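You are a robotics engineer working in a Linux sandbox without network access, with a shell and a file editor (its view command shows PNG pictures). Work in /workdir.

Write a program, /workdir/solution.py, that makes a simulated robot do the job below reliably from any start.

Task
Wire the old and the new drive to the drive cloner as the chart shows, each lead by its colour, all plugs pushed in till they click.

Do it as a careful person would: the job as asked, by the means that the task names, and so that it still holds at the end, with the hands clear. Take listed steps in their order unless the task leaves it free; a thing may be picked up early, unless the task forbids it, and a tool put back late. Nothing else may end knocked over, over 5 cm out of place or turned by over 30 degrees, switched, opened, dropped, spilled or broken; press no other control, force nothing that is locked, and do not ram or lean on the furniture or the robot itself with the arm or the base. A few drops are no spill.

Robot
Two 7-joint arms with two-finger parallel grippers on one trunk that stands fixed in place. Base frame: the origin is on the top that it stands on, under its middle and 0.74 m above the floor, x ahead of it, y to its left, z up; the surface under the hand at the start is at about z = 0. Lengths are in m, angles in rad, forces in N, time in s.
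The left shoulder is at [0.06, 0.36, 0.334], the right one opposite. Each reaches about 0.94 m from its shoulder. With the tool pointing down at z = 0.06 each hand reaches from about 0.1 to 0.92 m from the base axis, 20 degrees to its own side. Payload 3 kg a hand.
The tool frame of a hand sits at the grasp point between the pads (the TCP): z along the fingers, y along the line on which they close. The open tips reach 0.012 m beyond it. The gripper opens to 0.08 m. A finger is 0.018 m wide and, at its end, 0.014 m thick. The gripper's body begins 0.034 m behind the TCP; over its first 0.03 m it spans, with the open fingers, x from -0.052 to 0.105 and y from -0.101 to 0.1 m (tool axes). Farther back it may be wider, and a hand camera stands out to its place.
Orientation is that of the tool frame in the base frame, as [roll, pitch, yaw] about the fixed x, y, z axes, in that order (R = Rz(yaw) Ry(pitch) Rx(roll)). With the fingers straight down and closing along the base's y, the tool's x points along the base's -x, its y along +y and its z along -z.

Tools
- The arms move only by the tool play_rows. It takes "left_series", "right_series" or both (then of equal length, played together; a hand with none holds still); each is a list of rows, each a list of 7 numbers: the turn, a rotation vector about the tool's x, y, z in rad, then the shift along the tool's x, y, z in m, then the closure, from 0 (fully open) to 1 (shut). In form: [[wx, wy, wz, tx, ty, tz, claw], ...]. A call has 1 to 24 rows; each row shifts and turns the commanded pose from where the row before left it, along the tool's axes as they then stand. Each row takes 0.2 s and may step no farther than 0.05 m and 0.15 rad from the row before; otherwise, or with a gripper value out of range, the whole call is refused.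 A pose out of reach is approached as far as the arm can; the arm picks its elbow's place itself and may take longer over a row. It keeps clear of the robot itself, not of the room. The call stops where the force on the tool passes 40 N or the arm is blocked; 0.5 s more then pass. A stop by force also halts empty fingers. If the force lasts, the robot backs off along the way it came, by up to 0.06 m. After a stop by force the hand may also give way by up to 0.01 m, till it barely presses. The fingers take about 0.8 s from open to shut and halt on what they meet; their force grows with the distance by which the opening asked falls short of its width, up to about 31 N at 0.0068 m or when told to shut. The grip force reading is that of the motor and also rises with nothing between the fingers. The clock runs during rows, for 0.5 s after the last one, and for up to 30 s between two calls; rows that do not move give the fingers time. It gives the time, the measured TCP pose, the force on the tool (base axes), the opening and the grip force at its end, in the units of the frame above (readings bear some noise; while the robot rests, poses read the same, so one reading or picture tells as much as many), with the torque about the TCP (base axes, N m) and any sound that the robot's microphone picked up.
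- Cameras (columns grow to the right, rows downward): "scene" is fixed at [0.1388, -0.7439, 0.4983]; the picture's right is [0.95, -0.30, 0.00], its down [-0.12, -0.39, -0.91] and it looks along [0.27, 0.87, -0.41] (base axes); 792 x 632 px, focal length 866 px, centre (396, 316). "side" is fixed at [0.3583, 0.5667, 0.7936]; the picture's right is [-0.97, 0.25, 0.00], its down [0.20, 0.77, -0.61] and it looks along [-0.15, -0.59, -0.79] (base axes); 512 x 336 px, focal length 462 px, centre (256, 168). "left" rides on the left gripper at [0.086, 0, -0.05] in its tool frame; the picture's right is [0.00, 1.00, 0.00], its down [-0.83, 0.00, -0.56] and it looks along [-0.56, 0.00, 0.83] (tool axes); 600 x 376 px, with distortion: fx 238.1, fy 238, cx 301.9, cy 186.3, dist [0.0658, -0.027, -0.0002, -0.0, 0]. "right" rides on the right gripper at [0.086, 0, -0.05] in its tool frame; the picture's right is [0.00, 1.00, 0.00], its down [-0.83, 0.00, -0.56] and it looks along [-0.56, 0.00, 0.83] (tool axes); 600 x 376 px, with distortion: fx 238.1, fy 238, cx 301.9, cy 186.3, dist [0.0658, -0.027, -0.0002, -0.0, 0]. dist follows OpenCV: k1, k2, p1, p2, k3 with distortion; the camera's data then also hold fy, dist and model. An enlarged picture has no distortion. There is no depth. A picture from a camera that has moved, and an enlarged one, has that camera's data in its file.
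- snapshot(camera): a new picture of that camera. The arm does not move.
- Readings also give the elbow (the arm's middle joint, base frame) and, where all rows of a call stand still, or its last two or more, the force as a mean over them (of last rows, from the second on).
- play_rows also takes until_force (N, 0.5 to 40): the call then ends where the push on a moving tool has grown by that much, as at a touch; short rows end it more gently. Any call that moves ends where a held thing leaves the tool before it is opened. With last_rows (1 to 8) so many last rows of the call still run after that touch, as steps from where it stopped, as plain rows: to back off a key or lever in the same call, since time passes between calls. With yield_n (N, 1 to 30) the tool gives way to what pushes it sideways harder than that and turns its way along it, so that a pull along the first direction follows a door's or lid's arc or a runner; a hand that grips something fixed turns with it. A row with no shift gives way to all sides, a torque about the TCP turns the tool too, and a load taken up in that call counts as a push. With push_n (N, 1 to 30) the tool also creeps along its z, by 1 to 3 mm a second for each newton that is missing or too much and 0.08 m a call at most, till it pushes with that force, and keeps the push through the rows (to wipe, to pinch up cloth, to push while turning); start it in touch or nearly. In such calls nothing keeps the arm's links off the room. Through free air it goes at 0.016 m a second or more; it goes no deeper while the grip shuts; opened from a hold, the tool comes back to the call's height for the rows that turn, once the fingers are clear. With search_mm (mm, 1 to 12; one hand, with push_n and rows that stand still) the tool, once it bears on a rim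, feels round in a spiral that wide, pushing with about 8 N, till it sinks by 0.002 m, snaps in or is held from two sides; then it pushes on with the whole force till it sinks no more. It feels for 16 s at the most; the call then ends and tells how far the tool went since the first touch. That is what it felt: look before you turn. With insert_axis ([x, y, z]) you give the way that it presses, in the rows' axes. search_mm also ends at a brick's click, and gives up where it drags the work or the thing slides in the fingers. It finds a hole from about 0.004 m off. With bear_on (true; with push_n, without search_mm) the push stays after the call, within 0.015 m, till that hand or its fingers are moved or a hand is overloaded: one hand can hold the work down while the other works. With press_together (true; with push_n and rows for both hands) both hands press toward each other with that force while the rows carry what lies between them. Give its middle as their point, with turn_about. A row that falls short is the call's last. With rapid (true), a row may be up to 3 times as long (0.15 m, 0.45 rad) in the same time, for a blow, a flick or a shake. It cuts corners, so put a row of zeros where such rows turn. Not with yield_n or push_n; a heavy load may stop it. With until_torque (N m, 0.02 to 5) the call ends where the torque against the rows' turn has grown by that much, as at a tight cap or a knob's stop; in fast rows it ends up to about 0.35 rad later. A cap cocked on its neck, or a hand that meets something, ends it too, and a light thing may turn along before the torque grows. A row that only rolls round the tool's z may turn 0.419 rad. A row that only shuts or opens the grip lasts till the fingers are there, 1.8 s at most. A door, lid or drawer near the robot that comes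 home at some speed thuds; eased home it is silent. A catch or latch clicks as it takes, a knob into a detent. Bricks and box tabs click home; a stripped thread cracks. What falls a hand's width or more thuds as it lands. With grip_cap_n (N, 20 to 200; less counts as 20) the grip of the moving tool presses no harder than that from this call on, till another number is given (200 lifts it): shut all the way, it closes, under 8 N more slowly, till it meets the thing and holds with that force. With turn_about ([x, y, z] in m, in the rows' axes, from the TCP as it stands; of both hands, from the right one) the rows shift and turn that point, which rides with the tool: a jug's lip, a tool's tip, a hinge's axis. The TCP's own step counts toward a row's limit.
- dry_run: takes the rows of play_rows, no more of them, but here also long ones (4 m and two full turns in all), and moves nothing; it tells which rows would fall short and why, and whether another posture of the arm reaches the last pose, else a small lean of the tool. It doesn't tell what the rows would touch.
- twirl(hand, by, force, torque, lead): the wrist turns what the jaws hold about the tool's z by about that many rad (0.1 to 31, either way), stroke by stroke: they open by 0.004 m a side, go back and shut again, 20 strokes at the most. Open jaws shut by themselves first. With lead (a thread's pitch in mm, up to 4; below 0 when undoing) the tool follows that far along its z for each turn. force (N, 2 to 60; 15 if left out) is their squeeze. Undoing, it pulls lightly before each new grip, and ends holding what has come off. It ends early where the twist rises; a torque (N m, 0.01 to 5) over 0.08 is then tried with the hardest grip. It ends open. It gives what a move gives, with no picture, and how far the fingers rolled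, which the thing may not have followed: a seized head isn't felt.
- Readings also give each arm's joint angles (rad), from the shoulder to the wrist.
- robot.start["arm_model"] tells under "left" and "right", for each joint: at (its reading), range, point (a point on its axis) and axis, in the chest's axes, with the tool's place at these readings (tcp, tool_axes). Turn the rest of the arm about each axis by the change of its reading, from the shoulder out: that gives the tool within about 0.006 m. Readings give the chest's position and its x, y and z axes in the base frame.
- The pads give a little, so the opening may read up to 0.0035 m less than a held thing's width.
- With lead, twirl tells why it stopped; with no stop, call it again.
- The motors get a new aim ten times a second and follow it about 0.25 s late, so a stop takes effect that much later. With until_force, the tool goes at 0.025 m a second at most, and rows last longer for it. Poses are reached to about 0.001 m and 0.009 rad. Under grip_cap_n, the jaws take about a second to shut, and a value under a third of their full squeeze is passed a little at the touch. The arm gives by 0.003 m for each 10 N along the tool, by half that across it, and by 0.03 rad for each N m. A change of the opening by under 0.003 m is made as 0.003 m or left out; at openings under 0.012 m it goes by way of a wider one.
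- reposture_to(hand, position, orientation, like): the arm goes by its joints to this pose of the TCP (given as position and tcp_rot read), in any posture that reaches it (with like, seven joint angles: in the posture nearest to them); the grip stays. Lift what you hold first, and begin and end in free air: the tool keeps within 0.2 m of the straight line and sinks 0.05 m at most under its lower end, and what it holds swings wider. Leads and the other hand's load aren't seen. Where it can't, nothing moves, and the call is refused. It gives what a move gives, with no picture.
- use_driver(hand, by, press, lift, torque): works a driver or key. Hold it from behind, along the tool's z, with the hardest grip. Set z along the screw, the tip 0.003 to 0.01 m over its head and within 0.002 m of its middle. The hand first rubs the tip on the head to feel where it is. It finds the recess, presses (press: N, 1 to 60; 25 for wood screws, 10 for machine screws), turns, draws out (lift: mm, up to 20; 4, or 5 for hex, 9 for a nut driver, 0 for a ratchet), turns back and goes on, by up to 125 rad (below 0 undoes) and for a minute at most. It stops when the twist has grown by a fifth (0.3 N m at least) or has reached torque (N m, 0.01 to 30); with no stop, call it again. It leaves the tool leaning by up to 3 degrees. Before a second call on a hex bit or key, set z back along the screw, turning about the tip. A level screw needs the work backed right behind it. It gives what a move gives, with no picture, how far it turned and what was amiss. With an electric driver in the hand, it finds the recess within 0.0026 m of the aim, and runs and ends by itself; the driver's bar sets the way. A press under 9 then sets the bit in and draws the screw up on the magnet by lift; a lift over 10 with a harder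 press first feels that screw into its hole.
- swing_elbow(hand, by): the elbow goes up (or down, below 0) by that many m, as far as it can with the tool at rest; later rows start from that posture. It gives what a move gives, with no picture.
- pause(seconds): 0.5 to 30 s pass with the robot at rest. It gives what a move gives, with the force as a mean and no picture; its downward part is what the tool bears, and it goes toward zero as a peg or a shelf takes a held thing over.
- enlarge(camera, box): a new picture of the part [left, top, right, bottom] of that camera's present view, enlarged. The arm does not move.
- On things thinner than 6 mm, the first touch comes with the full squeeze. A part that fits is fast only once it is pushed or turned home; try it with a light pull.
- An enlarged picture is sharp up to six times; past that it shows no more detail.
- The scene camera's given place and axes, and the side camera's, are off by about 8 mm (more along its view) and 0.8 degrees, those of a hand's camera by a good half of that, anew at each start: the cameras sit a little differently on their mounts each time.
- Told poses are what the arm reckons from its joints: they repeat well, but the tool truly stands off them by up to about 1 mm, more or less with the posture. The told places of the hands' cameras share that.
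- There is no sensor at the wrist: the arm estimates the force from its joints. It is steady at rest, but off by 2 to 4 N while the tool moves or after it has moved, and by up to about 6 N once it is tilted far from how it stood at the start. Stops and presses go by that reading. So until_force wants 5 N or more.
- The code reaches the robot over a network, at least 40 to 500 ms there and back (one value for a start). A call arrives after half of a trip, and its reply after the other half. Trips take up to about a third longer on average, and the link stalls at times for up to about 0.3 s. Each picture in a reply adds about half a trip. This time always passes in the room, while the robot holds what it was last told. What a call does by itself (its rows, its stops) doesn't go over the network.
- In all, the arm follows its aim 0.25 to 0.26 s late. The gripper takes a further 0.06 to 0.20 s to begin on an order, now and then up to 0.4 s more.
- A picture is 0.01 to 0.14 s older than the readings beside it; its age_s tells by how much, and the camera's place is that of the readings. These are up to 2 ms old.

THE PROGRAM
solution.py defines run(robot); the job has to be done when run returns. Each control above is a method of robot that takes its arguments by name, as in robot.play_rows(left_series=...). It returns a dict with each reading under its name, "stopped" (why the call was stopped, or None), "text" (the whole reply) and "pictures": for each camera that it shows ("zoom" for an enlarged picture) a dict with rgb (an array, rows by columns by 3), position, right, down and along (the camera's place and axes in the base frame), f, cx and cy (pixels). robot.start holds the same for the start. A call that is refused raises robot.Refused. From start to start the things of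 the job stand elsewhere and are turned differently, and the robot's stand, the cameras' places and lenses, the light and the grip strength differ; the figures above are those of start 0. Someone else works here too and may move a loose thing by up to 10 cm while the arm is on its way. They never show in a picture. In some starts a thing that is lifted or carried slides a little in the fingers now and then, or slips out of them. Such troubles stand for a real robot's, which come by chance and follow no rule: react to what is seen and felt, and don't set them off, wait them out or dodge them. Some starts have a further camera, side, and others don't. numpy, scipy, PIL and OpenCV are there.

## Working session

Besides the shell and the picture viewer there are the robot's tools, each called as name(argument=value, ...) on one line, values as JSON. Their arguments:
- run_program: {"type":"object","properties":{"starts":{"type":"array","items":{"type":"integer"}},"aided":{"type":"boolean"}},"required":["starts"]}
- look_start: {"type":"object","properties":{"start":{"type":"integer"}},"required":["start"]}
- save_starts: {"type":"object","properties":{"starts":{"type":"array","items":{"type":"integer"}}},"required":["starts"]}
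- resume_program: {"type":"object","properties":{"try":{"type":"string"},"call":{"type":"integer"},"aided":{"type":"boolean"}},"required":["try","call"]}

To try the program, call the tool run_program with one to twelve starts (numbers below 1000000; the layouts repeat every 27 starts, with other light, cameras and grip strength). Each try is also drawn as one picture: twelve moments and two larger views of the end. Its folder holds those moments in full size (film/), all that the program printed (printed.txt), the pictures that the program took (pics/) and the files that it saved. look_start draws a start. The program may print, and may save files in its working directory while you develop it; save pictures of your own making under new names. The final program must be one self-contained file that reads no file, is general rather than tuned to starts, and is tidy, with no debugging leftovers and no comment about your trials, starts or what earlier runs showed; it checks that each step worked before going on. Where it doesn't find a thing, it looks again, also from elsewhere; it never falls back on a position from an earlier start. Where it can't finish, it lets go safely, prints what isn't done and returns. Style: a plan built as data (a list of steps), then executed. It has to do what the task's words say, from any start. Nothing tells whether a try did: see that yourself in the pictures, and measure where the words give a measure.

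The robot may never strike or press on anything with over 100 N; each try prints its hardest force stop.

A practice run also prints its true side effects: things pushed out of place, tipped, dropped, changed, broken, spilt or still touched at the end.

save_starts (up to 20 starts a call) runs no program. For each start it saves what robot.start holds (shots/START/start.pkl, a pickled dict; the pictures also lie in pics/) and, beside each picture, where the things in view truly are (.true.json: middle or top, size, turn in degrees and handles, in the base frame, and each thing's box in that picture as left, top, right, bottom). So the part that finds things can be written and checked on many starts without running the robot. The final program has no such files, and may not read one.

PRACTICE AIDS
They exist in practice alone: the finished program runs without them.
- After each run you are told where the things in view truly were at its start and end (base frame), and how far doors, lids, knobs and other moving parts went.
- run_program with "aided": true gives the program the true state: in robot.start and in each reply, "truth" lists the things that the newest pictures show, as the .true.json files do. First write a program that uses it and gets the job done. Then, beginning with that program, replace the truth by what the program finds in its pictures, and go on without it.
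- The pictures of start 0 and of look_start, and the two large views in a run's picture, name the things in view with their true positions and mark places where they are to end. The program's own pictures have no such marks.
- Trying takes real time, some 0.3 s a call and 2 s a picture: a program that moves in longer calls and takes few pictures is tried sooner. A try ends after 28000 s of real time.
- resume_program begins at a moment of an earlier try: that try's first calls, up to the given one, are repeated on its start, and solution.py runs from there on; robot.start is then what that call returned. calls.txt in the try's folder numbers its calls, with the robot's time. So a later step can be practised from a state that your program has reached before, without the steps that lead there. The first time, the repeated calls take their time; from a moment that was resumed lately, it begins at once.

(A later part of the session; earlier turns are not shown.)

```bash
            if awkward and (draws < 3 or len(awkward) == len(plugs)) and self.draw_out(awkward, must_gain=False):
                continue
            if unease > 0.01 and draws < 5 and self.draw_out(plugs, must_gain=True):
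                continue
            if not choices:
                raise Setback(f"there is no room to grip the {lead.colour} lead")
            _, grip, arm, index = min(choices, key=lambda choice: choice[0] + 0.002 * choice[1].cost)
            self.use(arm)
            self.plug_in(grip, index)
        if len(self.clicked.intersection(self.ports_of(self.colour))) < ends:
            raise Setback(f"the {self.colour} plug is still hard to get at")

    def ways_in(self, plugs, tolerance):
        """The ways to plug in a lead's loose ends, each with its partner's unease; and the awkward plugs."""
        choices, awkward = [], []
        for around in plugs:
            lead, end = around.lead, around.end
            approach = side_grip_pose(around.plug.at(lead.seats[end]), back=STANDOFF + 0.02).lifted_to(CARRY_Z)
            grips = [(grip, self.easiest_arm(grip.tool, approach)) for grip in around.side_grips()]
            grips = [(grip, arm) for grip, arm in grips if max(map(arm.strain, (grip.tool, approach))) < 0.02]
            if not grips or grips[0][0].clash + 3 * around.caught() > tolerance:
                awkward.append(around)
            if grips:
                partner = lead.loose.get(1 - end)
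                unease = lead.unease(1 - end, partner.pose.place, around.earlier) if partner else 0.0
                choices.append((unease, *grips[0], self.ports_of(lead.colour)[end]))
        return choices, awkward


# ---------------------------------------------------------------- the plan

@dataclass
class Step:
    aim: str
    action: object
    arguments: tuple = ()
    attempts: int = 3
    essential: bool = False


def build_plan(job):
    """All steps of the job. The spare rounds do nothing unless a lead is left over."""
    preparation = [Step("move the hands out of the view", job.park_both, essential=True),
                   Step("find the devices", job.find_devices, essential=True),
                   *(Step(f"find the ports with the {arm.side} camera", job.find_ports, (arm,), 4, essential=True)
                     for arm in job.arms),
                   Step("read the chart", job.read_wiring, essential=True)]
    one_lead = [Step("choose the next lead", job.choose_lead),
                Step("make room for the lead", job.make_room),
                Step("plug in one end of the lead", job.connect_end, (1,), 5),
                Step("plug in the other end of the lead", job.connect_end, (2,), 5)]
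    check = [Step("check the plugs", job.check_ports)]
    spare_rounds = 2 * one_lead + [Step("check the plugs again", job.check_again)]
    return preparation + len(COLOURS) * one_lead + check + 2 * spare_rounds


def carry_out(job, step):
    """Try a step till it works or its attempts are used up; tell whether it worked."""
    setbacks = (Setback, job.arm.robot.Refused)
    for attempt in range(step.attempts):
        try:
            step.action(attempt, *step.arguments)
            return True
        except setbacks as setback:
            print(f"Trying to {step.aim}: {setback}.")
            with suppress(*setbacks):
                job.recover()
    return False


def run(robot):
    job = Job(robot)
    for step in build_plan(job):
        if not carry_out(job, step) and step.essential:
            break
    carry_out(job, Step("clear the hands", job.park_both))
    missing = [f"port {index + 1}" for index in range(PORT_COUNT) if index not in job.clicked - job.doubtful]
    print(f"Not done: no plug sits in {', '.join(missing)} (from the left)." if missing else "All plugs are in.")
EOF
python - <<'EOF'
p=open('/workdir/src/p1_base.py').read()
p=p.replace("from dataclasses import","from contextlib import suppress\nfrom dataclasses import")
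open('/workdir/src/p1_base.py','w').write(p)
p=open('/workdir/src/p3_leads.py').read()
p=p.replace("# ---------------------------------------------------------------- plugs and cords\n","# ---------------------------------------------------------------- plugs and cords\n\nCLOSE_REACHES = (0.004, 0.002, 0.001, 0.0005)\n\n")
open('/workdir/src/p3_leads.py','w').write(p)
p=open('/workdir/src/p5_job.py').read()
# one check step that only looks when something was handled since the last look
p=p.replace('''    check = [Step("check the plugs", job.check_ports)]
    spare_rounds = 2 * one_lead + [Step("check the plugs again", job.check_again)]
    return preparation + len(COLOURS) * one_lead + check + 2 * spare_rounds
''','''    check = [Step("check the plugs", job.check_ports)]
    spare_rounds = 2 * (2 * one_lead + check)
    return preparation + len(COLOURS) * one_lead + check + spare_rounds
''')
p=p.replace('''        self.clicked, self.doubtful = set(), set()
''','''        self.clicked, self.doubtful, self.checked = set(), set(), set()
''')
p=p.replace('''        """Look at each plug that was put in; once one is heard to pop out, all are in doubt."""''','''        """Look at the plugs not seen since a lead was last handled; after a pop, all are in doubt."""''')
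p=p.replace("        for index in sorted(self.clicked):\n            port","        for index in sorted(self.clicked - self.checked):\n            port")
p=p.replace("        self.doubtful.discard(index)\n","        self.doubtful.discard(index)\n        self.checked.add(index)\n")
p=p.replace("        self.use(arm)\n        self.take(grip)\n        height","        self.use(arm)\n        self.checked.clear()\n        self.take(grip)\n        height")
p=p.replace("        plug = self.take(grip)\n        arm.carry","        self.checked.clear()\n        plug = self.take(grip)\n        arm.carry")
p=p.replace('''                self.doubtful.add(index)
            plugs = elsewhere''','''                self.doubtful.add(index)
                self.checked.discard(index)
            plugs = elsewhere''')
open('/workdir/src/p5_job.py','w').write(p)

w=open('/workdir/dev/wrap.py').read()
w=w.replace('''    if r or o or R.get('heard'): _log('  play',arm.side,{k:v for k,v in o.items() if k!='insert_axis'},'->',r,R.get('heard'),''','''    if r: r=r.replace('the force on the tool changed by as much as was asked','TOUCH').replace('it sank and bears again, or is held from two sides','SANK').split('; the commanded')[0].replace('stopped in ','')
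    if r or 'push_n' in o or R.get('heard'): _log('  play',arm.side,[v for k,v in o.items() if k!='insert_axis'],'->',r,R.get('heard'),''')
w=w.replace('''def _survey(sc,j,*a):
''','''def _survey(leads,j,*a):
    sc=j.scene
''')
w=w.replace("clicked=set(j.clicked),","clicked=set(j.clicked),order=list(j.order),tried=list(j.tried),side=j.arm.side,")
w=w.replace("for p in sc.plugs(c):","for p in sc.plugs(c,0.2):")
w=w.replace("_wrapm(Job,'choose_order',after=lambda r,j,a:_log('order',j.order))","_wrapm(Job,'choose_lead',after=lambda r,j,a:j.colour and _log('#### order',j.order,j.colour))")
w=w.replace("before=lambda j,a,c,e:_log('== connect',c,e,'attempt',a)","before=lambda j,a,e:j.colour and _log('== connect',j.colour,e,'attempt',a)")
w=w.replace("before=lambda j,sc,pl:pl and _log('DRAW',[p.colour for p in pl]))","before=lambda j,pl,must_gain:pl and _log('DRAW',[(p.plug.colour,p.end) for p in pl],must_gain),after=lambda r,j,pl,must_gain:pl and _log('  drawn',r,_tl(j.arm.pose)))")
w=w.replace("_wrapm(Job,'clear_loops',before=lambda j,a:_log('== clear loops',a))","_wrapm(Job,'make_room')\n_wrapm(Job,'ways_in',after=lambda r,j,*a,**k:_log('  ways',[(i,'unease %.3f clash %.1f'%(u,g.clash),arm.side) for u,g,arm,i in r[0]],'awkward',[p.end for p in r[1]]))")
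w=w.replace("('check_seat','check_all','find_devices','park')","('check_port','check_ports','find_devices','park')")
w=w.replace("_wrapm(Job,'let_go',after=lambda r,j:_log('  let go',_tl(j.arm.pose)))\n","")
w=w.replace("_LIMIT=1300","_LIMIT=1500").replace("_ex=execute\n","")
w=w.replace("    _log('PRINT',*a)\n    if not str(a[0]).startswith('Trying'): _b.print(*a)","    if not str(a[0]).startswith('Trying'): _log('PRINT',*a); _b.print(*a)")
open('/workdir/dev/wrap.py','w').write(w)
EOF
dev/build.sh; sed -n 1,40p dev/t9.py
```

```text
1461 solution.py
from common import *
import time
np.set_printoptions(suppress=True,linewidth=200,precision=1)
cal=pickle.load(open('dev/cal7.pkl','rb'))
class R: start=pickle.load(open('/workdir/shots/0/start.pkl','rb'))
arms=[S.Arm(R,s) for s in ('left','right')]
for (s,side),(mount,gains,ports) in cal.items():
    if side=='right' or s not in (0,13,15,8): continue
    d=data(s); c=S.Calibration(mount,gains)
    row=S.level_pose(S.at_height(np.mean([p[1] for p in ports],axis=0),0),ports[0][2])
    sc=S.Scene([S.View(p,c) for p in d[side+'survey']],row,KINDS)
    print(s,S.lead_order(sc))
    for col in S.COLOURS:
        for p in sc.plugs(col):
            t0=time.time()
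            a=S.Surroundings(sc,p,row)
            sg=min(a.side_grips(),key=lambda g:g.cost,default=None)
            cg=min(a.cord_grips(),key=lambda g:g.cost,default=None)
            o=''
            if cg:
                arm=min(arms,key=lambda m:m.strain(cg.tool.shifted([-.07,0,0])))
                cost,goal=a.open_place(cg,arm,None)
                o='cord s%.3f clash %.1f -> %s %s cost %.1f'%(cg.slack,cg.clash,arm.side,(goal.place-cg.tool.place)*1000 if goal else None,cost)
            print('  ',col,p.pose.place*1000,'side',('clash %.1f z %.1f'%(sg.clash,sg.tool.place[2]*1000)) if sg else None,o,'%.1fs'%(time.time()-t0))
```

```bash
cd /workdir && wc -l src/*.py dev/wrap.py solution.py && cat src/p1_base.py
```

```text
   380 src/p1_base.py
   183 src/p2_ports.py
   182 src/p3_leads.py
   229 src/p4_plan.py
   407 src/p5_job.py
    80 dev/wrap.py
  1461 solution.py
  2922 total
"""Wire the old and the new drive to the drive cloner as the chart shows.

The hand cameras find the ports, read the chart and map the leads in 3-D. A plug that the
fingers can't get at is first drawn into the open by its cord. Each plug is then gripped by its
sides, measured in the hand against its port, and pushed in till it clicks.
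"""
from contextlib import suppress
from dataclasses import dataclass, field
from itertools import permutations, product

import cv2
import numpy as np
from scipy import ndimage
from scipy.optimize import least_squares
from scipy.spatial import cKDTree
from scipy.spatial.transform import Rotation

COLOURS = ("red", "yellow", "green", "blue")
UP, LEVEL = np.array([0.0, 0.0, 1.0]), np.array([1.0, 1.0, 0.0])

# The robot (m).
SHOULDERS = {"left": np.array([0.06, 0.36, 0.334]), "right": np.array([0.06, -0.36, 0.334])}
FINGERS_DOWN = np.diag([-1.0, 1.0, -1.0])
CAMERA_PLACE = np.array([0.0867, 0.0, -0.05])
CAMERA_AXES = np.array([[0.0, 1.0, 0.0], [-0.827, 0.0, -0.562], [-0.562, 0.0, 0.827]])
FULL_OPENING = 0.08
TIP = 0.0125
FINGER_HALF_WIDTH = 0.009
FINGER_THICKNESS = 0.0145
HAND_UNDERSIDE = np.array([[x, side * y, -0.034] for side in (-1, 1)
                           for x, y in ((-0.052, 0.03), (-0.021, 0.101), (0.03, 0.101), (0.105, 0.03))])
TRAVEL_Z, HOVER_Z, CARRY_Z, GUARDED_Z = 0.16, 0.095, 0.064, 0.048
CLEAR_OF_SHOULDERS, CLEAR_OF_TRUNK = 0.225, 0.175

# The parts (m). A plug's frame sits in its body: x points to the tongue, y across, z up.
PLUG_LENGTH, PLUG_HEIGHT, PLUG_ROUNDING = 0.026, 0.010, 0.0012
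PLUG_WIDTHS = {"data": 0.017, "power": 0.025}
TONGUE_LENGTH = 0.008
RELIEF = np.array([0.007, 0.007, 0.006])
TAIL_OFFSET = PLUG_LENGTH / 2 + RELIEF[0]
CORD_RADIUS, CORD_LENGTH = 0.002, 0.28
RIM_WIDTHS, RIM_HEIGHT = {"data": 0.013, "power": 0.02104}, 0.00587
PORT_COUNT, DEVICE_HEIGHT, ROW_HALF_LENGTH = 8, 0.077, 0.285


class Setback(Exception):
    """A step did not work out; looking again and another try may mend it."""


# ---------------------------------------------------------------- geometry

def unit(v):
    return v / np.linalg.norm(v, axis=-1, keepdims=True)


def turn(rotvec):
    return Rotation.from_rotvec(rotvec).as_matrix()


def heading(yaw):
    return np.array([np.cos(yaw), np.sin(yaw), 0.0])


def yaw_of(direction):
    return np.arctan2(direction[..., 1], direction[..., 0])


def wrapped(angle, period=2 * np.pi):
    return (angle + period / 2) % period - period / 2


def at_height(point, z):
    return np.array([point[0], point[1], z])


@dataclass
class Pose:
    place: np.ndarray
    axes: np.ndarray

    def to_base(self, points):
        return np.asarray(points) @ self.axes.T + self.place

    def to_local(self, points):
        return (np.asarray(points) - self.place) @ self.axes

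    def __matmul__(self, other):
        return Pose(self.to_base(other.place), self.axes @ other.axes)

    def inverse(self):
        return Pose(-self.place @ self.axes, self.axes.T)

    def shifted(self, shift):
        return Pose(self.place + shift, self.axes)

    def lifted_to(self, z):
        return Pose(at_height(self.place, z), self.axes)

    def turned(self, yaw):
        return Pose(self.place, turn(yaw * UP) @ self.axes)

    def nudged(self, change):
        """This pose after a shift and a turn (six numbers) in its own axes."""
        return self @ Pose(change[:3], turn(change[3:6]))

    def turn_to(self, other):
        return Rotation.from_matrix(self.axes.T @ other.axes).as_rotvec()

    @property
    def yaw(self):
        return yaw_of(self.axes[:, 0])

    @property
    def facing(self):
        """For a tool: the heading in which its camera looks."""
        return yaw_of(-self.axes[:, 0])

    @property
    def pitch(self):
        return np.arcsin(self.axes[2, 0])


def level_pose(place, yaw):
    return Pose(np.asarray(place, float), turn(yaw * UP))


def tool_pose(place, yaw, lean=0.0):
    """Fingers down, closing across the heading `yaw`, their tips swung forward by `lean`."""
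    return Pose(np.asarray(place, float), turn(yaw * UP) @ turn([0.0, -lean, 0.0]) @ FINGERS_DOWN)


def tool_pose_for_camera(place, yaw, lean):
    pose = tool_pose(place, yaw, lean)
    return pose.shifted(-pose.axes @ CAMERA_PLACE)


def box_corners(half):
    return np.array(list(product((-1, 1), repeat=3))) * half


# ---------------------------------------------------------------- pictures

def sample(image, pixels):
    """Bilinear values of a one-channel image at (column, row) places; 0 outside it."""
    return ndimage.map_coordinates(image, [pixels[..., 1], pixels[..., 0]], order=1, cval=0.0)


def largest_patch(mask):
    labels, _ = ndimage.label(mask)
    return mask & (labels == np.bincount(labels[mask], minlength=1).argmax())


@dataclass
class Calibration:
    """How a camera truly sits on its hand (a shift and a turn), and its white balance."""
    mount: np.ndarray = field(default_factory=lambda: np.zeros(6))
    gains: np.ndarray = field(default_factory=lambda: np.ones(3))


class View:
    """An undistorted picture, corrected by its camera's calibration."""

    def __init__(self, picture, calibration):
        self.rgb = (np.asarray(picture["rgb"]) * calibration.gains).astype(np.float32)
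        self.focal = picture["f"]
        self.centre = np.array([picture["cx"], picture["cy"]]) - 0.5
        axes = np.array([picture["right"], picture["down"], picture["along"]], float).T
        self.told = Pose(np.array(picture["position"], float), Rotation.from_matrix(axes).as_matrix())
        self.camera = self.told.nudged(calibration.mount)
        self._tints = {}

    def project(self, points, mount=None):
        local = (self.camera if mount is None else self.told.nudged(mount)).to_local(points)
        return self.centre + self.focal * local[..., :2] / np.maximum(local[..., 2:], 1e-3)

    def rays(self, pixels):
        slopes = (np.asarray(pixels, float) - self.centre) / self.focal
        return np.concatenate([slopes, np.ones_like(slopes[..., :1])], axis=-1) @ self.camera.axes.T

    def shows(self, pixels, margin=2):
        height, width = self.rgb.shape[:2]
        return np.all((pixels >= margin) & (pixels < np.array([width, height]) - 1 - margin), axis=-1)

    def above_fingers(self, pixels):
        return pixels[..., 1] < self.centre[1] + 0.26 * self.focal

    def pixels_per_metre(self, point):
        return self.focal / self.camera.to_local(point)[2]

    def grey(self, blur=0.7):
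        return cv2.GaussianBlur(self.rgb.mean(axis=2), (0, 0), blur)

    def tint(self, colour):
        """How purely each pixel has a lead's colour: about 1 on that lead, about 0 elsewhere."""
        if colour not in self._tints:
            smooth = cv2.GaussianBlur(self.rgb, (0, 0), 0.6)
            red, green, blue = np.moveaxis(smooth / (smooth.max(axis=2, keepdims=True) + 25), 2, 0)
            excess, neutral, pure = {
                "red": (red - green - np.abs(green - blue), 0.05, 0.5),
                "yellow": (np.minimum(red, green) - blue - np.maximum(green - red, 0), 0.05, 0.52),
                "green": (green - np.maximum(red, blue), 0.04, 0.34),
                "blue": (blue - np.maximum(red, green), 0.08, 0.42),
            }[colour]
            self._tints[colour] = np.clip((excess - neutral) / (pure - neutral), 0, 1)
        return self._tints[colour]

    def other_tints(self, colour=None):
        return np.max([self.tint(other) for other in COLOURS if other != colour], axis=0)


def strongest(response, offsets):
    """Per row of `response`: the offset of its peak, between samples, and the peak's height."""
    rows = np.arange(len(response))
    best = np.clip(response.argmax(axis=1), 1, len(offsets) - 2)
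    before, peak, after = (response[rows, best + k] for k in (-1, 0, 1))
    fraction = np.clip(0.5 * (before - after) / np.minimum(before - 2 * peak + after, -1e-6), -1, 1)
    return offsets[best] + fraction * (offsets[1] - offsets[0]), peak


def search_across(image, pixels, normals, reach, taps):
    """Slide a filter, given as (offset, weight) taps, along each normal to its best match."""
    offsets = np.arange(-reach, reach + 0.25, 0.5)
    response = sum(weight * sample(image, pixels[:, None] + (offsets + tap)[:, None] * normals[:, None])
                   for tap, weight in taps)
    offset, strength = strongest(response, offsets)
    return pixels + offset[:, None] * normals, strength


def normals_in(view, points, along, outward):
    """Unit normals in the picture of 3-D edges, pointing to their `outward` side."""
    pixels = view.project(points)
    normals = unit(view.project(points + 1e-3 * along) - pixels)[:, ::-1] * [1, -1]
    side = np.sum((view.project(points + 1e-3 * outward) - pixels) * normals, axis=1)
    return pixels, normals * np.where(side < 0, -1, 1)[:, None]


@dataclass
class Sighting:
    """Points of a model, and where in a view the edges through them were found."""
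    view: View
    points: np.ndarray
    found: np.ndarray
    normals: np.ndarray

    def misses(self, points, mount=None):
        return np.sum((self.view.project(points, mount) - self.found) * self.normals, axis=1)


def solve(misses, start, spread, prior=0.0):
    """Robust least squares for parameters that lie within about `spread` of `prior`."""
    def residuals(x):
        miss = misses(x * spread)
        return np.concatenate([miss / (1 + miss ** 2 / 4) ** 0.25, x - prior / spread])
    return least_squares(residuals, start / spread, method="lm", max_nfev=40 * len(start)).x * spread


# ---------------------------------------------------------------- arms

class Arm:
    """One arm with its gripper and its camera."""

    def __init__(self, robot, side):
        self.robot, self.side = robot, side
        self.outward = np.sign(SHOULDERS[side][1])
        self.readings = robot.start
        self.lens = robot.start["pictures"][side]
        self.claw = 0.0
        self.calibration = Calibration()
        self.ports = []
        self.heard = ""

    @property
    def pose(self):
        angles = self.readings[self.side + "_tcp_rot"]
        return Pose(np.array(self.readings[self.side + "_position"], float),
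                    Rotation.from_euler("xyz", angles).as_matrix())

    @property
    def opening(self):
        return self.readings[self.side + "_width"]

    def wrist(self, pose):
        """From the shoulder to the wrist, with the tool at a pose."""
        return pose.to_base([0.0, 0.0, -0.21]) - SHOULDERS[self.side]

    def strain(self, pose):
        """About how far (m) a pose lies outside the range in which this arm moves with ease."""
        wrist = self.wrist(pose)
        distance, twist = np.linalg.norm(wrist, axis=-1), self.outward * (pose.facing - yaw_of(wrist))
        to_trunk, *to_shoulders = (np.linalg.norm((pose.place - axis)[..., :2], axis=-1)
                                   for axis in (UP, *SHOULDERS.values()))
        return np.max([0.31 - distance, distance - 0.76, 0.1 * (np.abs(twist) - 1.9), CLEAR_OF_TRUNK - to_trunk,
                       CLEAR_OF_SHOULDERS - np.minimum(*to_shoulders)], axis=0).clip(min=0.0)

    def play(self, steps, **options):
        """Play turn-and-shift steps with the present closure; tell why they stopped, if they did."""
        rows = [[*map(float, step), self.claw] for step in steps]
        for first in range(0, len(rows), 24):
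            self.readings = self.robot.play_rows(**{self.side + "_series": rows[first:first + 24]}, **options)
            self.heard += str(self.readings.get("heard") or "")
            if self.readings["stopped"]:
                break
        return self.readings["stopped"]

    def glide(self, *waypoints, stride=0.045, **options):
        """Go in straight lines through the waypoints; tell why the arm stopped, if it did."""
        steps, here = [], self.pose
        for goal in waypoints:
            rotation, shift = here.turn_to(goal), goal.place - here.place
            count = int(max(np.linalg.norm(shift) / stride, np.linalg.norm(rotation) / min(0.14, 6 * stride))) + 1
            if steps:
                steps.append(np.zeros(6))
            steps += [np.r_[rotation, shift @ here.axes @ turn(rotation * k / count)] / count for k in range(count)]
            here = goal
        return self.play(steps, **options)

    def move(self, *waypoints, within=0.004, **options):
        """Glide through free air, and make sure of the arrival."""
        goal = waypoints[-1]
        for route in (waypoints, [goal], [goal]):
            stopped = self.glide(*route, **options)
            if stopped:
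                raise Setback(f"the {self.side} arm {stopped}")
            miss = np.linalg.norm(self.pose.place - goal.place)
            if miss < within and np.linalg.norm(self.pose.turn_to(goal)) < 0.02:
                return
        if miss > max(within, 0.003) or np.linalg.norm(self.pose.turn_to(goal)) > 0.04:
            raise Setback(f"the {self.side} arm does not reach {goal.place.round(3)}")

    def carry(self, *waypoints, within=0.004):
        """Move with a lead in the hand: slowly, and no farther than till it tugs."""
        self.move(*waypoints, within=within, stride=0.015, until_force=12)

    def lower_to(self, goal):
        """Go down gently, no farther than to a touch; tell by how much the hand stays above the goal."""
        self.glide(goal, stride=0.005, until_force=7)
        return self.pose.place[2] - goal.place[2]

    def travel(self, goal, within=0.004):
        """Go to a pose by way of a height that clears all things, and arrive with the elbow up."""
        if self.pose.place[2] < TRAVEL_Z - 0.01:
            self.glide(self.pose.lifted_to(TRAVEL_Z))
        above = goal.lifted_to(max(goal.place[2], TRAVEL_Z))
        bearing = yaw_of(self.wrist(above))
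        like = [-self.outward * bearing, 0.2, 0.0, 2.2, 0.0, 0.8, self.outward * (above.facing - bearing)]
        try:
            self.readings = self.robot.reposture_to(
                hand=self.side, position=above.place.tolist(), like=list(map(float, like)),
                orientation=Rotation.from_matrix(above.axes).as_euler("xyz").tolist())
        except self.robot.Refused:
            self.move(above, within=0.02)
        if np.linalg.norm(self.pose.place - goal.place) > within:
            self.move(goal, within=within)

    def aim_fingers(self, opening):
        """Ask for an opening, which the fingers take up during the next rows."""
        self.claw = float(np.clip(1 - opening / FULL_OPENING, 0, 1))

    def set_fingers(self, opening):
        self.aim_fingers(opening)
        self.play([np.zeros(6)])

    def look(self, points=None):
        """A picture of the camera's whole field, or enlarged to frame the given points."""
        size = np.array(self.lens["rgb"].shape[1::-1], float)
        middle, half = size / 2, size / 2
        if points is not None:
            camera = (self.pose @ Pose(CAMERA_PLACE, CAMERA_AXES.T)).nudged(self.calibration.mount)
            local = camera.to_local(points)
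            slopes = np.clip(local[:, :2] / np.maximum(local[:, 2:], 1e-3), -1.3, 1.3)
            radius2 = np.minimum(np.sum(slopes ** 2, axis=1, keepdims=True), 1.8)
            k1, k2 = self.lens.get("dist", (0, 0))[:2]
            pixels = self.lens["f"] * slopes * (1 + k1 * radius2 + k2 * radius2 ** 2)
            pixels += [self.lens["cx"], self.lens["cy"]]
            half = size / 2 * np.clip(np.max(np.ptp(pixels, axis=0) / size), 1 / 6, 1)
            middle = np.clip((pixels.min(axis=0) + pixels.max(axis=0)) / 2, half, size - half)
        box = [int(round(edge)) for edge in (*(middle - half), *(middle + half))]
        return View(self.robot.enlarge(camera=self.side, box=box)["pictures"]["zoom"], self.calibration)
```

```bash
cd /workdir && cat src/p4_plan.py
```

```text
# ---------------------------------------------------------------- which lead first, which end first

@dataclass(eq=False)
class Lead:
    """A lead. Its ends are numbered from the left: each has a seat, and is either home or loose."""
    colour: str
    row: Pose
    seats: list
    home: set
    loose: dict

    def overhang(self, places, ahead=0.0):
        """How deep (m) places lie under the loop in which this lead hangs once it is plugged in."""
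        first, second = self.row.to_local([seat.place for seat in self.seats])
        half_span = (first - second)[1] / 2
        depth = np.sqrt(max(2 * (CORD_LENGTH / np.pi) ** 2 - half_span ** 2, 0.0))
        local = self.row.to_local(places) - (first + second) / 2
        out = np.maximum(-local[..., 0] - ahead - TAIL_OFFSET, 0.0) / (depth + 0.025)
        aside = np.abs(local[..., 1]) / (half_span + 0.033)
        return 0.1 * np.maximum(1 - (out ** 2.3 + aside ** 2.3) ** (1 / 2.3), 0.0)

    def encloses(self, place):
        left, aside, right = self.row.to_local([self.seats[0].place, place, self.seats[1].place])[:, 1]
        return left > aside > right

    def bother(self, end, places, other):
        """How ill (m) a plug fares at these places while the other end is at `other`.

        It must not be crossed, nor swung round to lie along the devices' faces, nor dragged.
        """
        places, other = self.row.to_local(places), self.row.to_local(other)
        apart = (places - other)[..., 1] * (1 - 2 * end)
        swung = np.minimum(apart - 0.13, places[..., 0] + 0.115)
        dragged = np.linalg.norm(places - other, axis=-1) - 0.24
        return sum(np.maximum(excess, 0.0) for excess in (0.045 - apart, swung, dragged))

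    def unease(self, end, places, earlier):
        """How ill (m) a plug would wait at these places while the other end is being plugged in."""
        return self.bother(end, places, self.seats[1 - end].place) + sum(
            lead.overhang(places, ahead=0.02) for lead in earlier)

    def trouble(self, end, places, earlier):
        """The cost of leaving a plug at these places till its turn, which comes after the earlier leads."""
        cost = 400 * sum(lead.overhang(places, ahead=0.008) for lead in earlier)
        unease = self.unease(end, places, earlier)
        if 1 - end not in self.loose:
            return cost + 400 * unease
        partner = self.loose[1 - end].pose.place
        instead = min(1 + 400 * self.unease(1 - end, partner, earlier), 4)
        return cost + np.minimum(400 * unease, instead + 60 * unease) + 400 * self.bother(1 - end, partner, places)


def rests_on(upper, lower):
    """Whether one lead's cloud lies on top of another's where the two meet."""
    if not len(upper) or not len(lower):
        return False
    meeting = [cloud[cKDTree(other[:, :2]).query(cloud[:, :2])[0] < 0.005, 2]
               for cloud, other in ((upper, lower), (lower, upper))]
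    return min(map(len, meeting)) > 10 and np.median(meeting[0]) - np.median(meeting[1]) > 0.0015


def lead_order(scene, leads, turns):
    """The order of the leads in which the fewest plugs have to be moved out of the way first."""
    hanging = [lead for lead in leads if len(lead.home) == 2]
    coming = [lead for lead in leads if len(lead.home) < 2]
    piled = [(a, b) for a, b in permutations(coming, 2) if rests_on(scene.clouds[a.colour], scene.clouds[b.colour])]

    def effort(order):
        total = 0.1 * sum(order.index(upper) > order.index(lower) for upper, lower in piled)
        for rank, lead in enumerate(order):
            earlier = [*hanging, *order[:rank]]
            total += rank * (0.3 * len(lead.home) - 0.5 * turns[lead.colour])
            for plug in lead.loose.values():
                depth = sum(other.overhang(plug.pose.place) for other in earlier)
                total += depth + 0.05 * (depth > 0.003 or device_gap(side_grip_pose(plug), lead.row) < 0)
            unease = min((lead.unease(end, plug.pose.place, earlier) for end, plug in lead.loose.items()), default=0)
            total += unease + 0.03 * (unease > 0.01)
        return total

    return [lead.colour for lead in (*hanging, *min(permutations(coming), key=effort))]


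# ---------------------------------------------------------------- where to grip, where to put

@dataclass
class Grip:
    """A way to take a plug: by its sides, or by its cord with `slack` between fingers and plug."""
    plug: Plug
    tool: Pose
    opening: float
    clash: float
    cost: float
    slack: float = 0.0


def patch(half_length, half_width, spacing=0.004):
    """Points that cover a level rectangle."""
    xs, ys = (np.linspace(-half, half, int(2 * half / spacing) + 2) for half in (half_length, half_width))
    return np.array([[x, y, 0.0] for x in xs for y in ys])


def finger_patch(opening):
    return patch(FINGER_HALF_WIDTH, opening / 2 + FINGER_THICKNESS)


def device_gap(tool, row):
    """How far the hand's body stays in front of the devices; large if it passes over them."""
    corners = row.to_local(tool.to_base(HAND_UNDERSIDE))
    return np.min(np.where(corners[:, 2] > DEVICE_HEIGHT, 1.0, -corners[:, 0]))


def side_grip_pose(plug, back=0.003, lowest_tips=0.0018):
    lean = np.clip(plug.pose.pitch, -0.2, 0.1) + 0.07
    tool = tool_pose(plug.pose.to_base([-back, 0.0, 0.0]), plug.pose.yaw, lean)
    return tool.lifted_to(max(tool.place[2] - 0.004, lowest_tips) + TIP)


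def nearness(tree, places, margin):
    """For each row of places: how many of them have a tree's points near, counted from 0 to 1 each."""
    distance = tree.query(places[..., :2], k=[6], distance_upper_bound=margin)[0][..., 0]
    return np.maximum(1 - distance / margin, 0).sum(axis=-1)


class Surroundings:
    """All that lies round one loose plug, for judging where there is room for the fingers."""

    def __init__(self, scene, lead, end, earlier, tried):
        self.lead, self.end, self.earlier, self.tried = lead, end, earlier, tried
        self.plug, self.row = lead.loose[end], lead.row
        plug = self.plug
        own = scene.clouds[plug.colour]
        self.cord = trace_cord(plug, own)
        on_plug = np.all(np.abs(plug.pose.to_local(own)[:, :2]) < plug.half[:2] + [RELIEF[0], 0.005], axis=1)
        on_cord = cKDTree(self.cord[:, :2]).query(own[:, :2])[0] < 0.007
        tops = [other.pose.to_base(patch(other.half[0] + 0.004, other.half[1], 0.002) + [0.004, 0, other.half[2]])
                for colour in COLOURS for other in scene.plugs(colour) if other is not plug]
        self.points = np.concatenate([own[~on_plug & ~on_cord], scene.points(plug.colour), *tops])
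        self.others = cKDTree(scene.points(plug.colour)[:, :2])
        fixed = [scene.clouds[other.colour] for other in earlier if other.home]
        self.fixed = cKDTree(np.concatenate([own[:0], *fixed])[:, :2])
        self._trees = {}

    def crowding(self, places, above=-0.02, margin=0.004):
        """How many of the places have something near that is higher than `above`."""
        level = round(above / 0.002)
        if level not in self._trees:
            self._trees[level] = cKDTree(self.points[self.points[:, 2] > level * 0.002, :2])
        return nearness(self._trees[level], places, margin)

    def failures_at(self, tool):
        return sum(np.linalg.norm(tool.place - place) < 0.008 for place in self.tried)

    def caught(self):
        """Whether the plug lies inside a hanging loop while its port lies outside it."""
        return any(len(other.home) == 2 and other.overhang(self.plug.pose.place) > 0.025
                   and not other.encloses(self.lead.seats[self.end].place) for other in self.earlier)

    def side_grips(self):
        """Grips on the plug's sides, best first; over a lying cord the finger tips stay a little higher."""
        plug, grips = self.plug, []
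        covered = self.crowding(plug.pose.to_base(patch(*plug.half[:2])), plug.pose.place[2] + 0.004, 0.003)
        for back, skew in product((0.003, 0.001, 0.005, 0.007), (0.0, -0.12, 0.12, -0.25, 0.25)):
            opening = 2 * plug.half[1] + 0.011 + 0.02 * abs(skew)
            fingers = side_grip_pose(plug, back).turned(skew).to_base(finger_patch(opening))
            lying = self.crowding(fingers)
            tool = side_grip_pose(plug, back, 2 * CORD_RADIUS + 0.0005) if lying > 0.3 else side_grip_pose(plug, back)
            if device_gap(tool.turned(skew), self.row) > 0.004:
                clash = covered + self.crowding(fingers, max(tool.place[2] - TIP - 0.003, 0.008))
                clash += 3 * self.failures_at(tool) + 5 * (plug.match < 0.5)
                cost = clash + 0.03 * lying + 50 * abs(back - 0.003) + 2 * abs(skew)
                grips.append(Grip(plug, tool.turned(skew), opening, clash, cost))
        return sorted(grips, key=lambda grip: grip.cost)

    def cord_grips(self):
        """The best grip on each stretch of the cord; the fingers may stand a little askew to it."""
        best = {}
        for index, skew in product(range(1, len(self.cord) - 1), (0.0, -0.25, 0.25, -0.5, 0.5)):
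            place, slack, opening = self.cord[index], 0.005 * index, 0.016 + 0.014 * abs(skew)
            yaw = wrapped(yaw_of(self.cord[index - 1] - self.cord[index + 1]) - self.row.yaw, np.pi) + self.row.yaw
            tool = tool_pose(at_height(place, max(place[2] - 0.008, 0.0) + TIP), yaw + skew)
            fingers = tool.to_base(finger_patch(opening))
            on_plug = np.all(np.abs(self.plug.pose.to_local(fingers)[:, :2]) < self.plug.half[:2] + 0.003, axis=1)
            if device_gap(tool, self.row) > 0.005 and not on_plug.any():
                clash = self.crowding(fingers, place[2] - 0.012) + 3 * self.failures_at(tool)
                grip = Grip(self.plug, tool, opening, clash, clash + 0.3 + 25 * slack + 4 * skew ** 2, slack)
                best[index // 4] = min(grip, best.get(index // 4, grip), key=lambda grip: grip.cost)
        return list(best.values())

    def open_place(self, grip, arm, must_gain):
        """The cost of the best draw with this grip, and the tool pose at which it ends (or None)."""
        lead, row = self.lead, self.row
        steps = np.array(list(product(np.arange(-0.18, 0.061, 0.01), np.arange(-0.15, 0.151, 0.01), [0.0])))
        paths = grip.tool.place + (steps @ row.axes.T)[:, None] * np.linspace(0, 1, 24)[:, None]
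        free = nearness(self.fixed, paths, 0.008) == 0
        if 1 - self.end in lead.home:
            tether = np.linalg.norm(paths - lead.seats[1 - self.end].to_base([-TAIL_OFFSET, 0, 0]), axis=-1)
            free &= tether[:, -1] < np.maximum(CORD_LENGTH - grip.slack - 0.05, tether[:, 0] - 0.005)
        steps, shifts = steps[free], steps[free] @ row.axes.T
        pull = -heading(self.plug.pose.yaw) if grip.slack < 0.02 else unit((grip.tool.place - self.plug.tail) * LEVEL)
        unruly = np.linalg.norm(np.cross(shifts, pull), axis=1) + 4 * np.maximum(-shifts @ pull, 0)
        askew = wrapped(self.plug.pose.yaw - row.yaw)
        straighten = -askew if grip.slack < 0.04 else wrapped(row.yaw - grip.tool.facing) / 2
        ceiling = lead.trouble(self.end, self.plug.pose.place, self.earlier) - 1 if must_gain else np.inf
        choices = [(np.inf, None)]
        for rotation in np.clip([straighten, straighten / 2], -1.4, 1.4):
            tool = grip.tool.turned(rotation).lifted_to(TIP + 0.001)
            plug = self.plug.pose if grip.slack > 0.04 else tool @ grip.tool.inverse() @ self.plug.pose
            plug = level_pose(at_height(plug.place, PLUG_HEIGHT / 2), plug.yaw)
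            places, strain = row.to_local(plug.place + shifts), arm.strain(tool.shifted(shifts))
            fingers = tool.to_base(finger_patch(grip.opening)[::2]) + shifts[:, None]
            body = plug.to_base(patch(0.02, self.plug.half[1], 0.006)) + shifts[:, None]
            room = plug.to_base(patch(0.016, self.plug.half[1] + 0.022, 0.008)) + shifts[:, None]
            trail = plug.to_base(np.linspace([-0.02, 0, 0], [-0.1, 0, 0], 16)) + shifts[:, None]
            sweep = sum(self.crowding(fingers - share * shifts[:, None], 0.014, 0.012) for share in (0.25, 0.5, 0.75))
            trouble = lead.trouble(self.end, plug.place + shifts, self.earlier)
            cost = (trouble + 10 * np.linalg.norm(shifts, axis=1) + 150 * grip.slack * unruly + 200 * strain
                    + 150 * np.maximum(places[:, 0] + 0.09 + 0.05 * abs(np.sin(askew + rotation)), 0)
                    + 2 * abs(askew + rotation) + nearness(self.others, body, 0.007)
                    + self.crowding(room, 0.008, 0.01) + 0.1 * self.crowding(room, margin=0.01)
                    + 1.5 * nearness(self.others, trail, 0.01) + self.crowding(trail, 0.008, 0.016)
                    + 0.6 * self.crowding(fingers) + 0.6 * sweep)
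            allowed = (device_gap(tool, row) - steps[:, 0] > 0.005) & (np.abs(places[:, 1]) < 0.36) & (strain < 0.012)
            allowed &= (np.linalg.norm(shifts, axis=1) + 0.03 * abs(rotation) > 0.019) & (trouble < ceiling)
            if allowed.any():
                best = np.where(allowed, cost, np.inf).argmin()
                choices.append((cost[best], tool.shifted(shifts[best])))
        return min(choices, key=lambda choice: choice[0])
```

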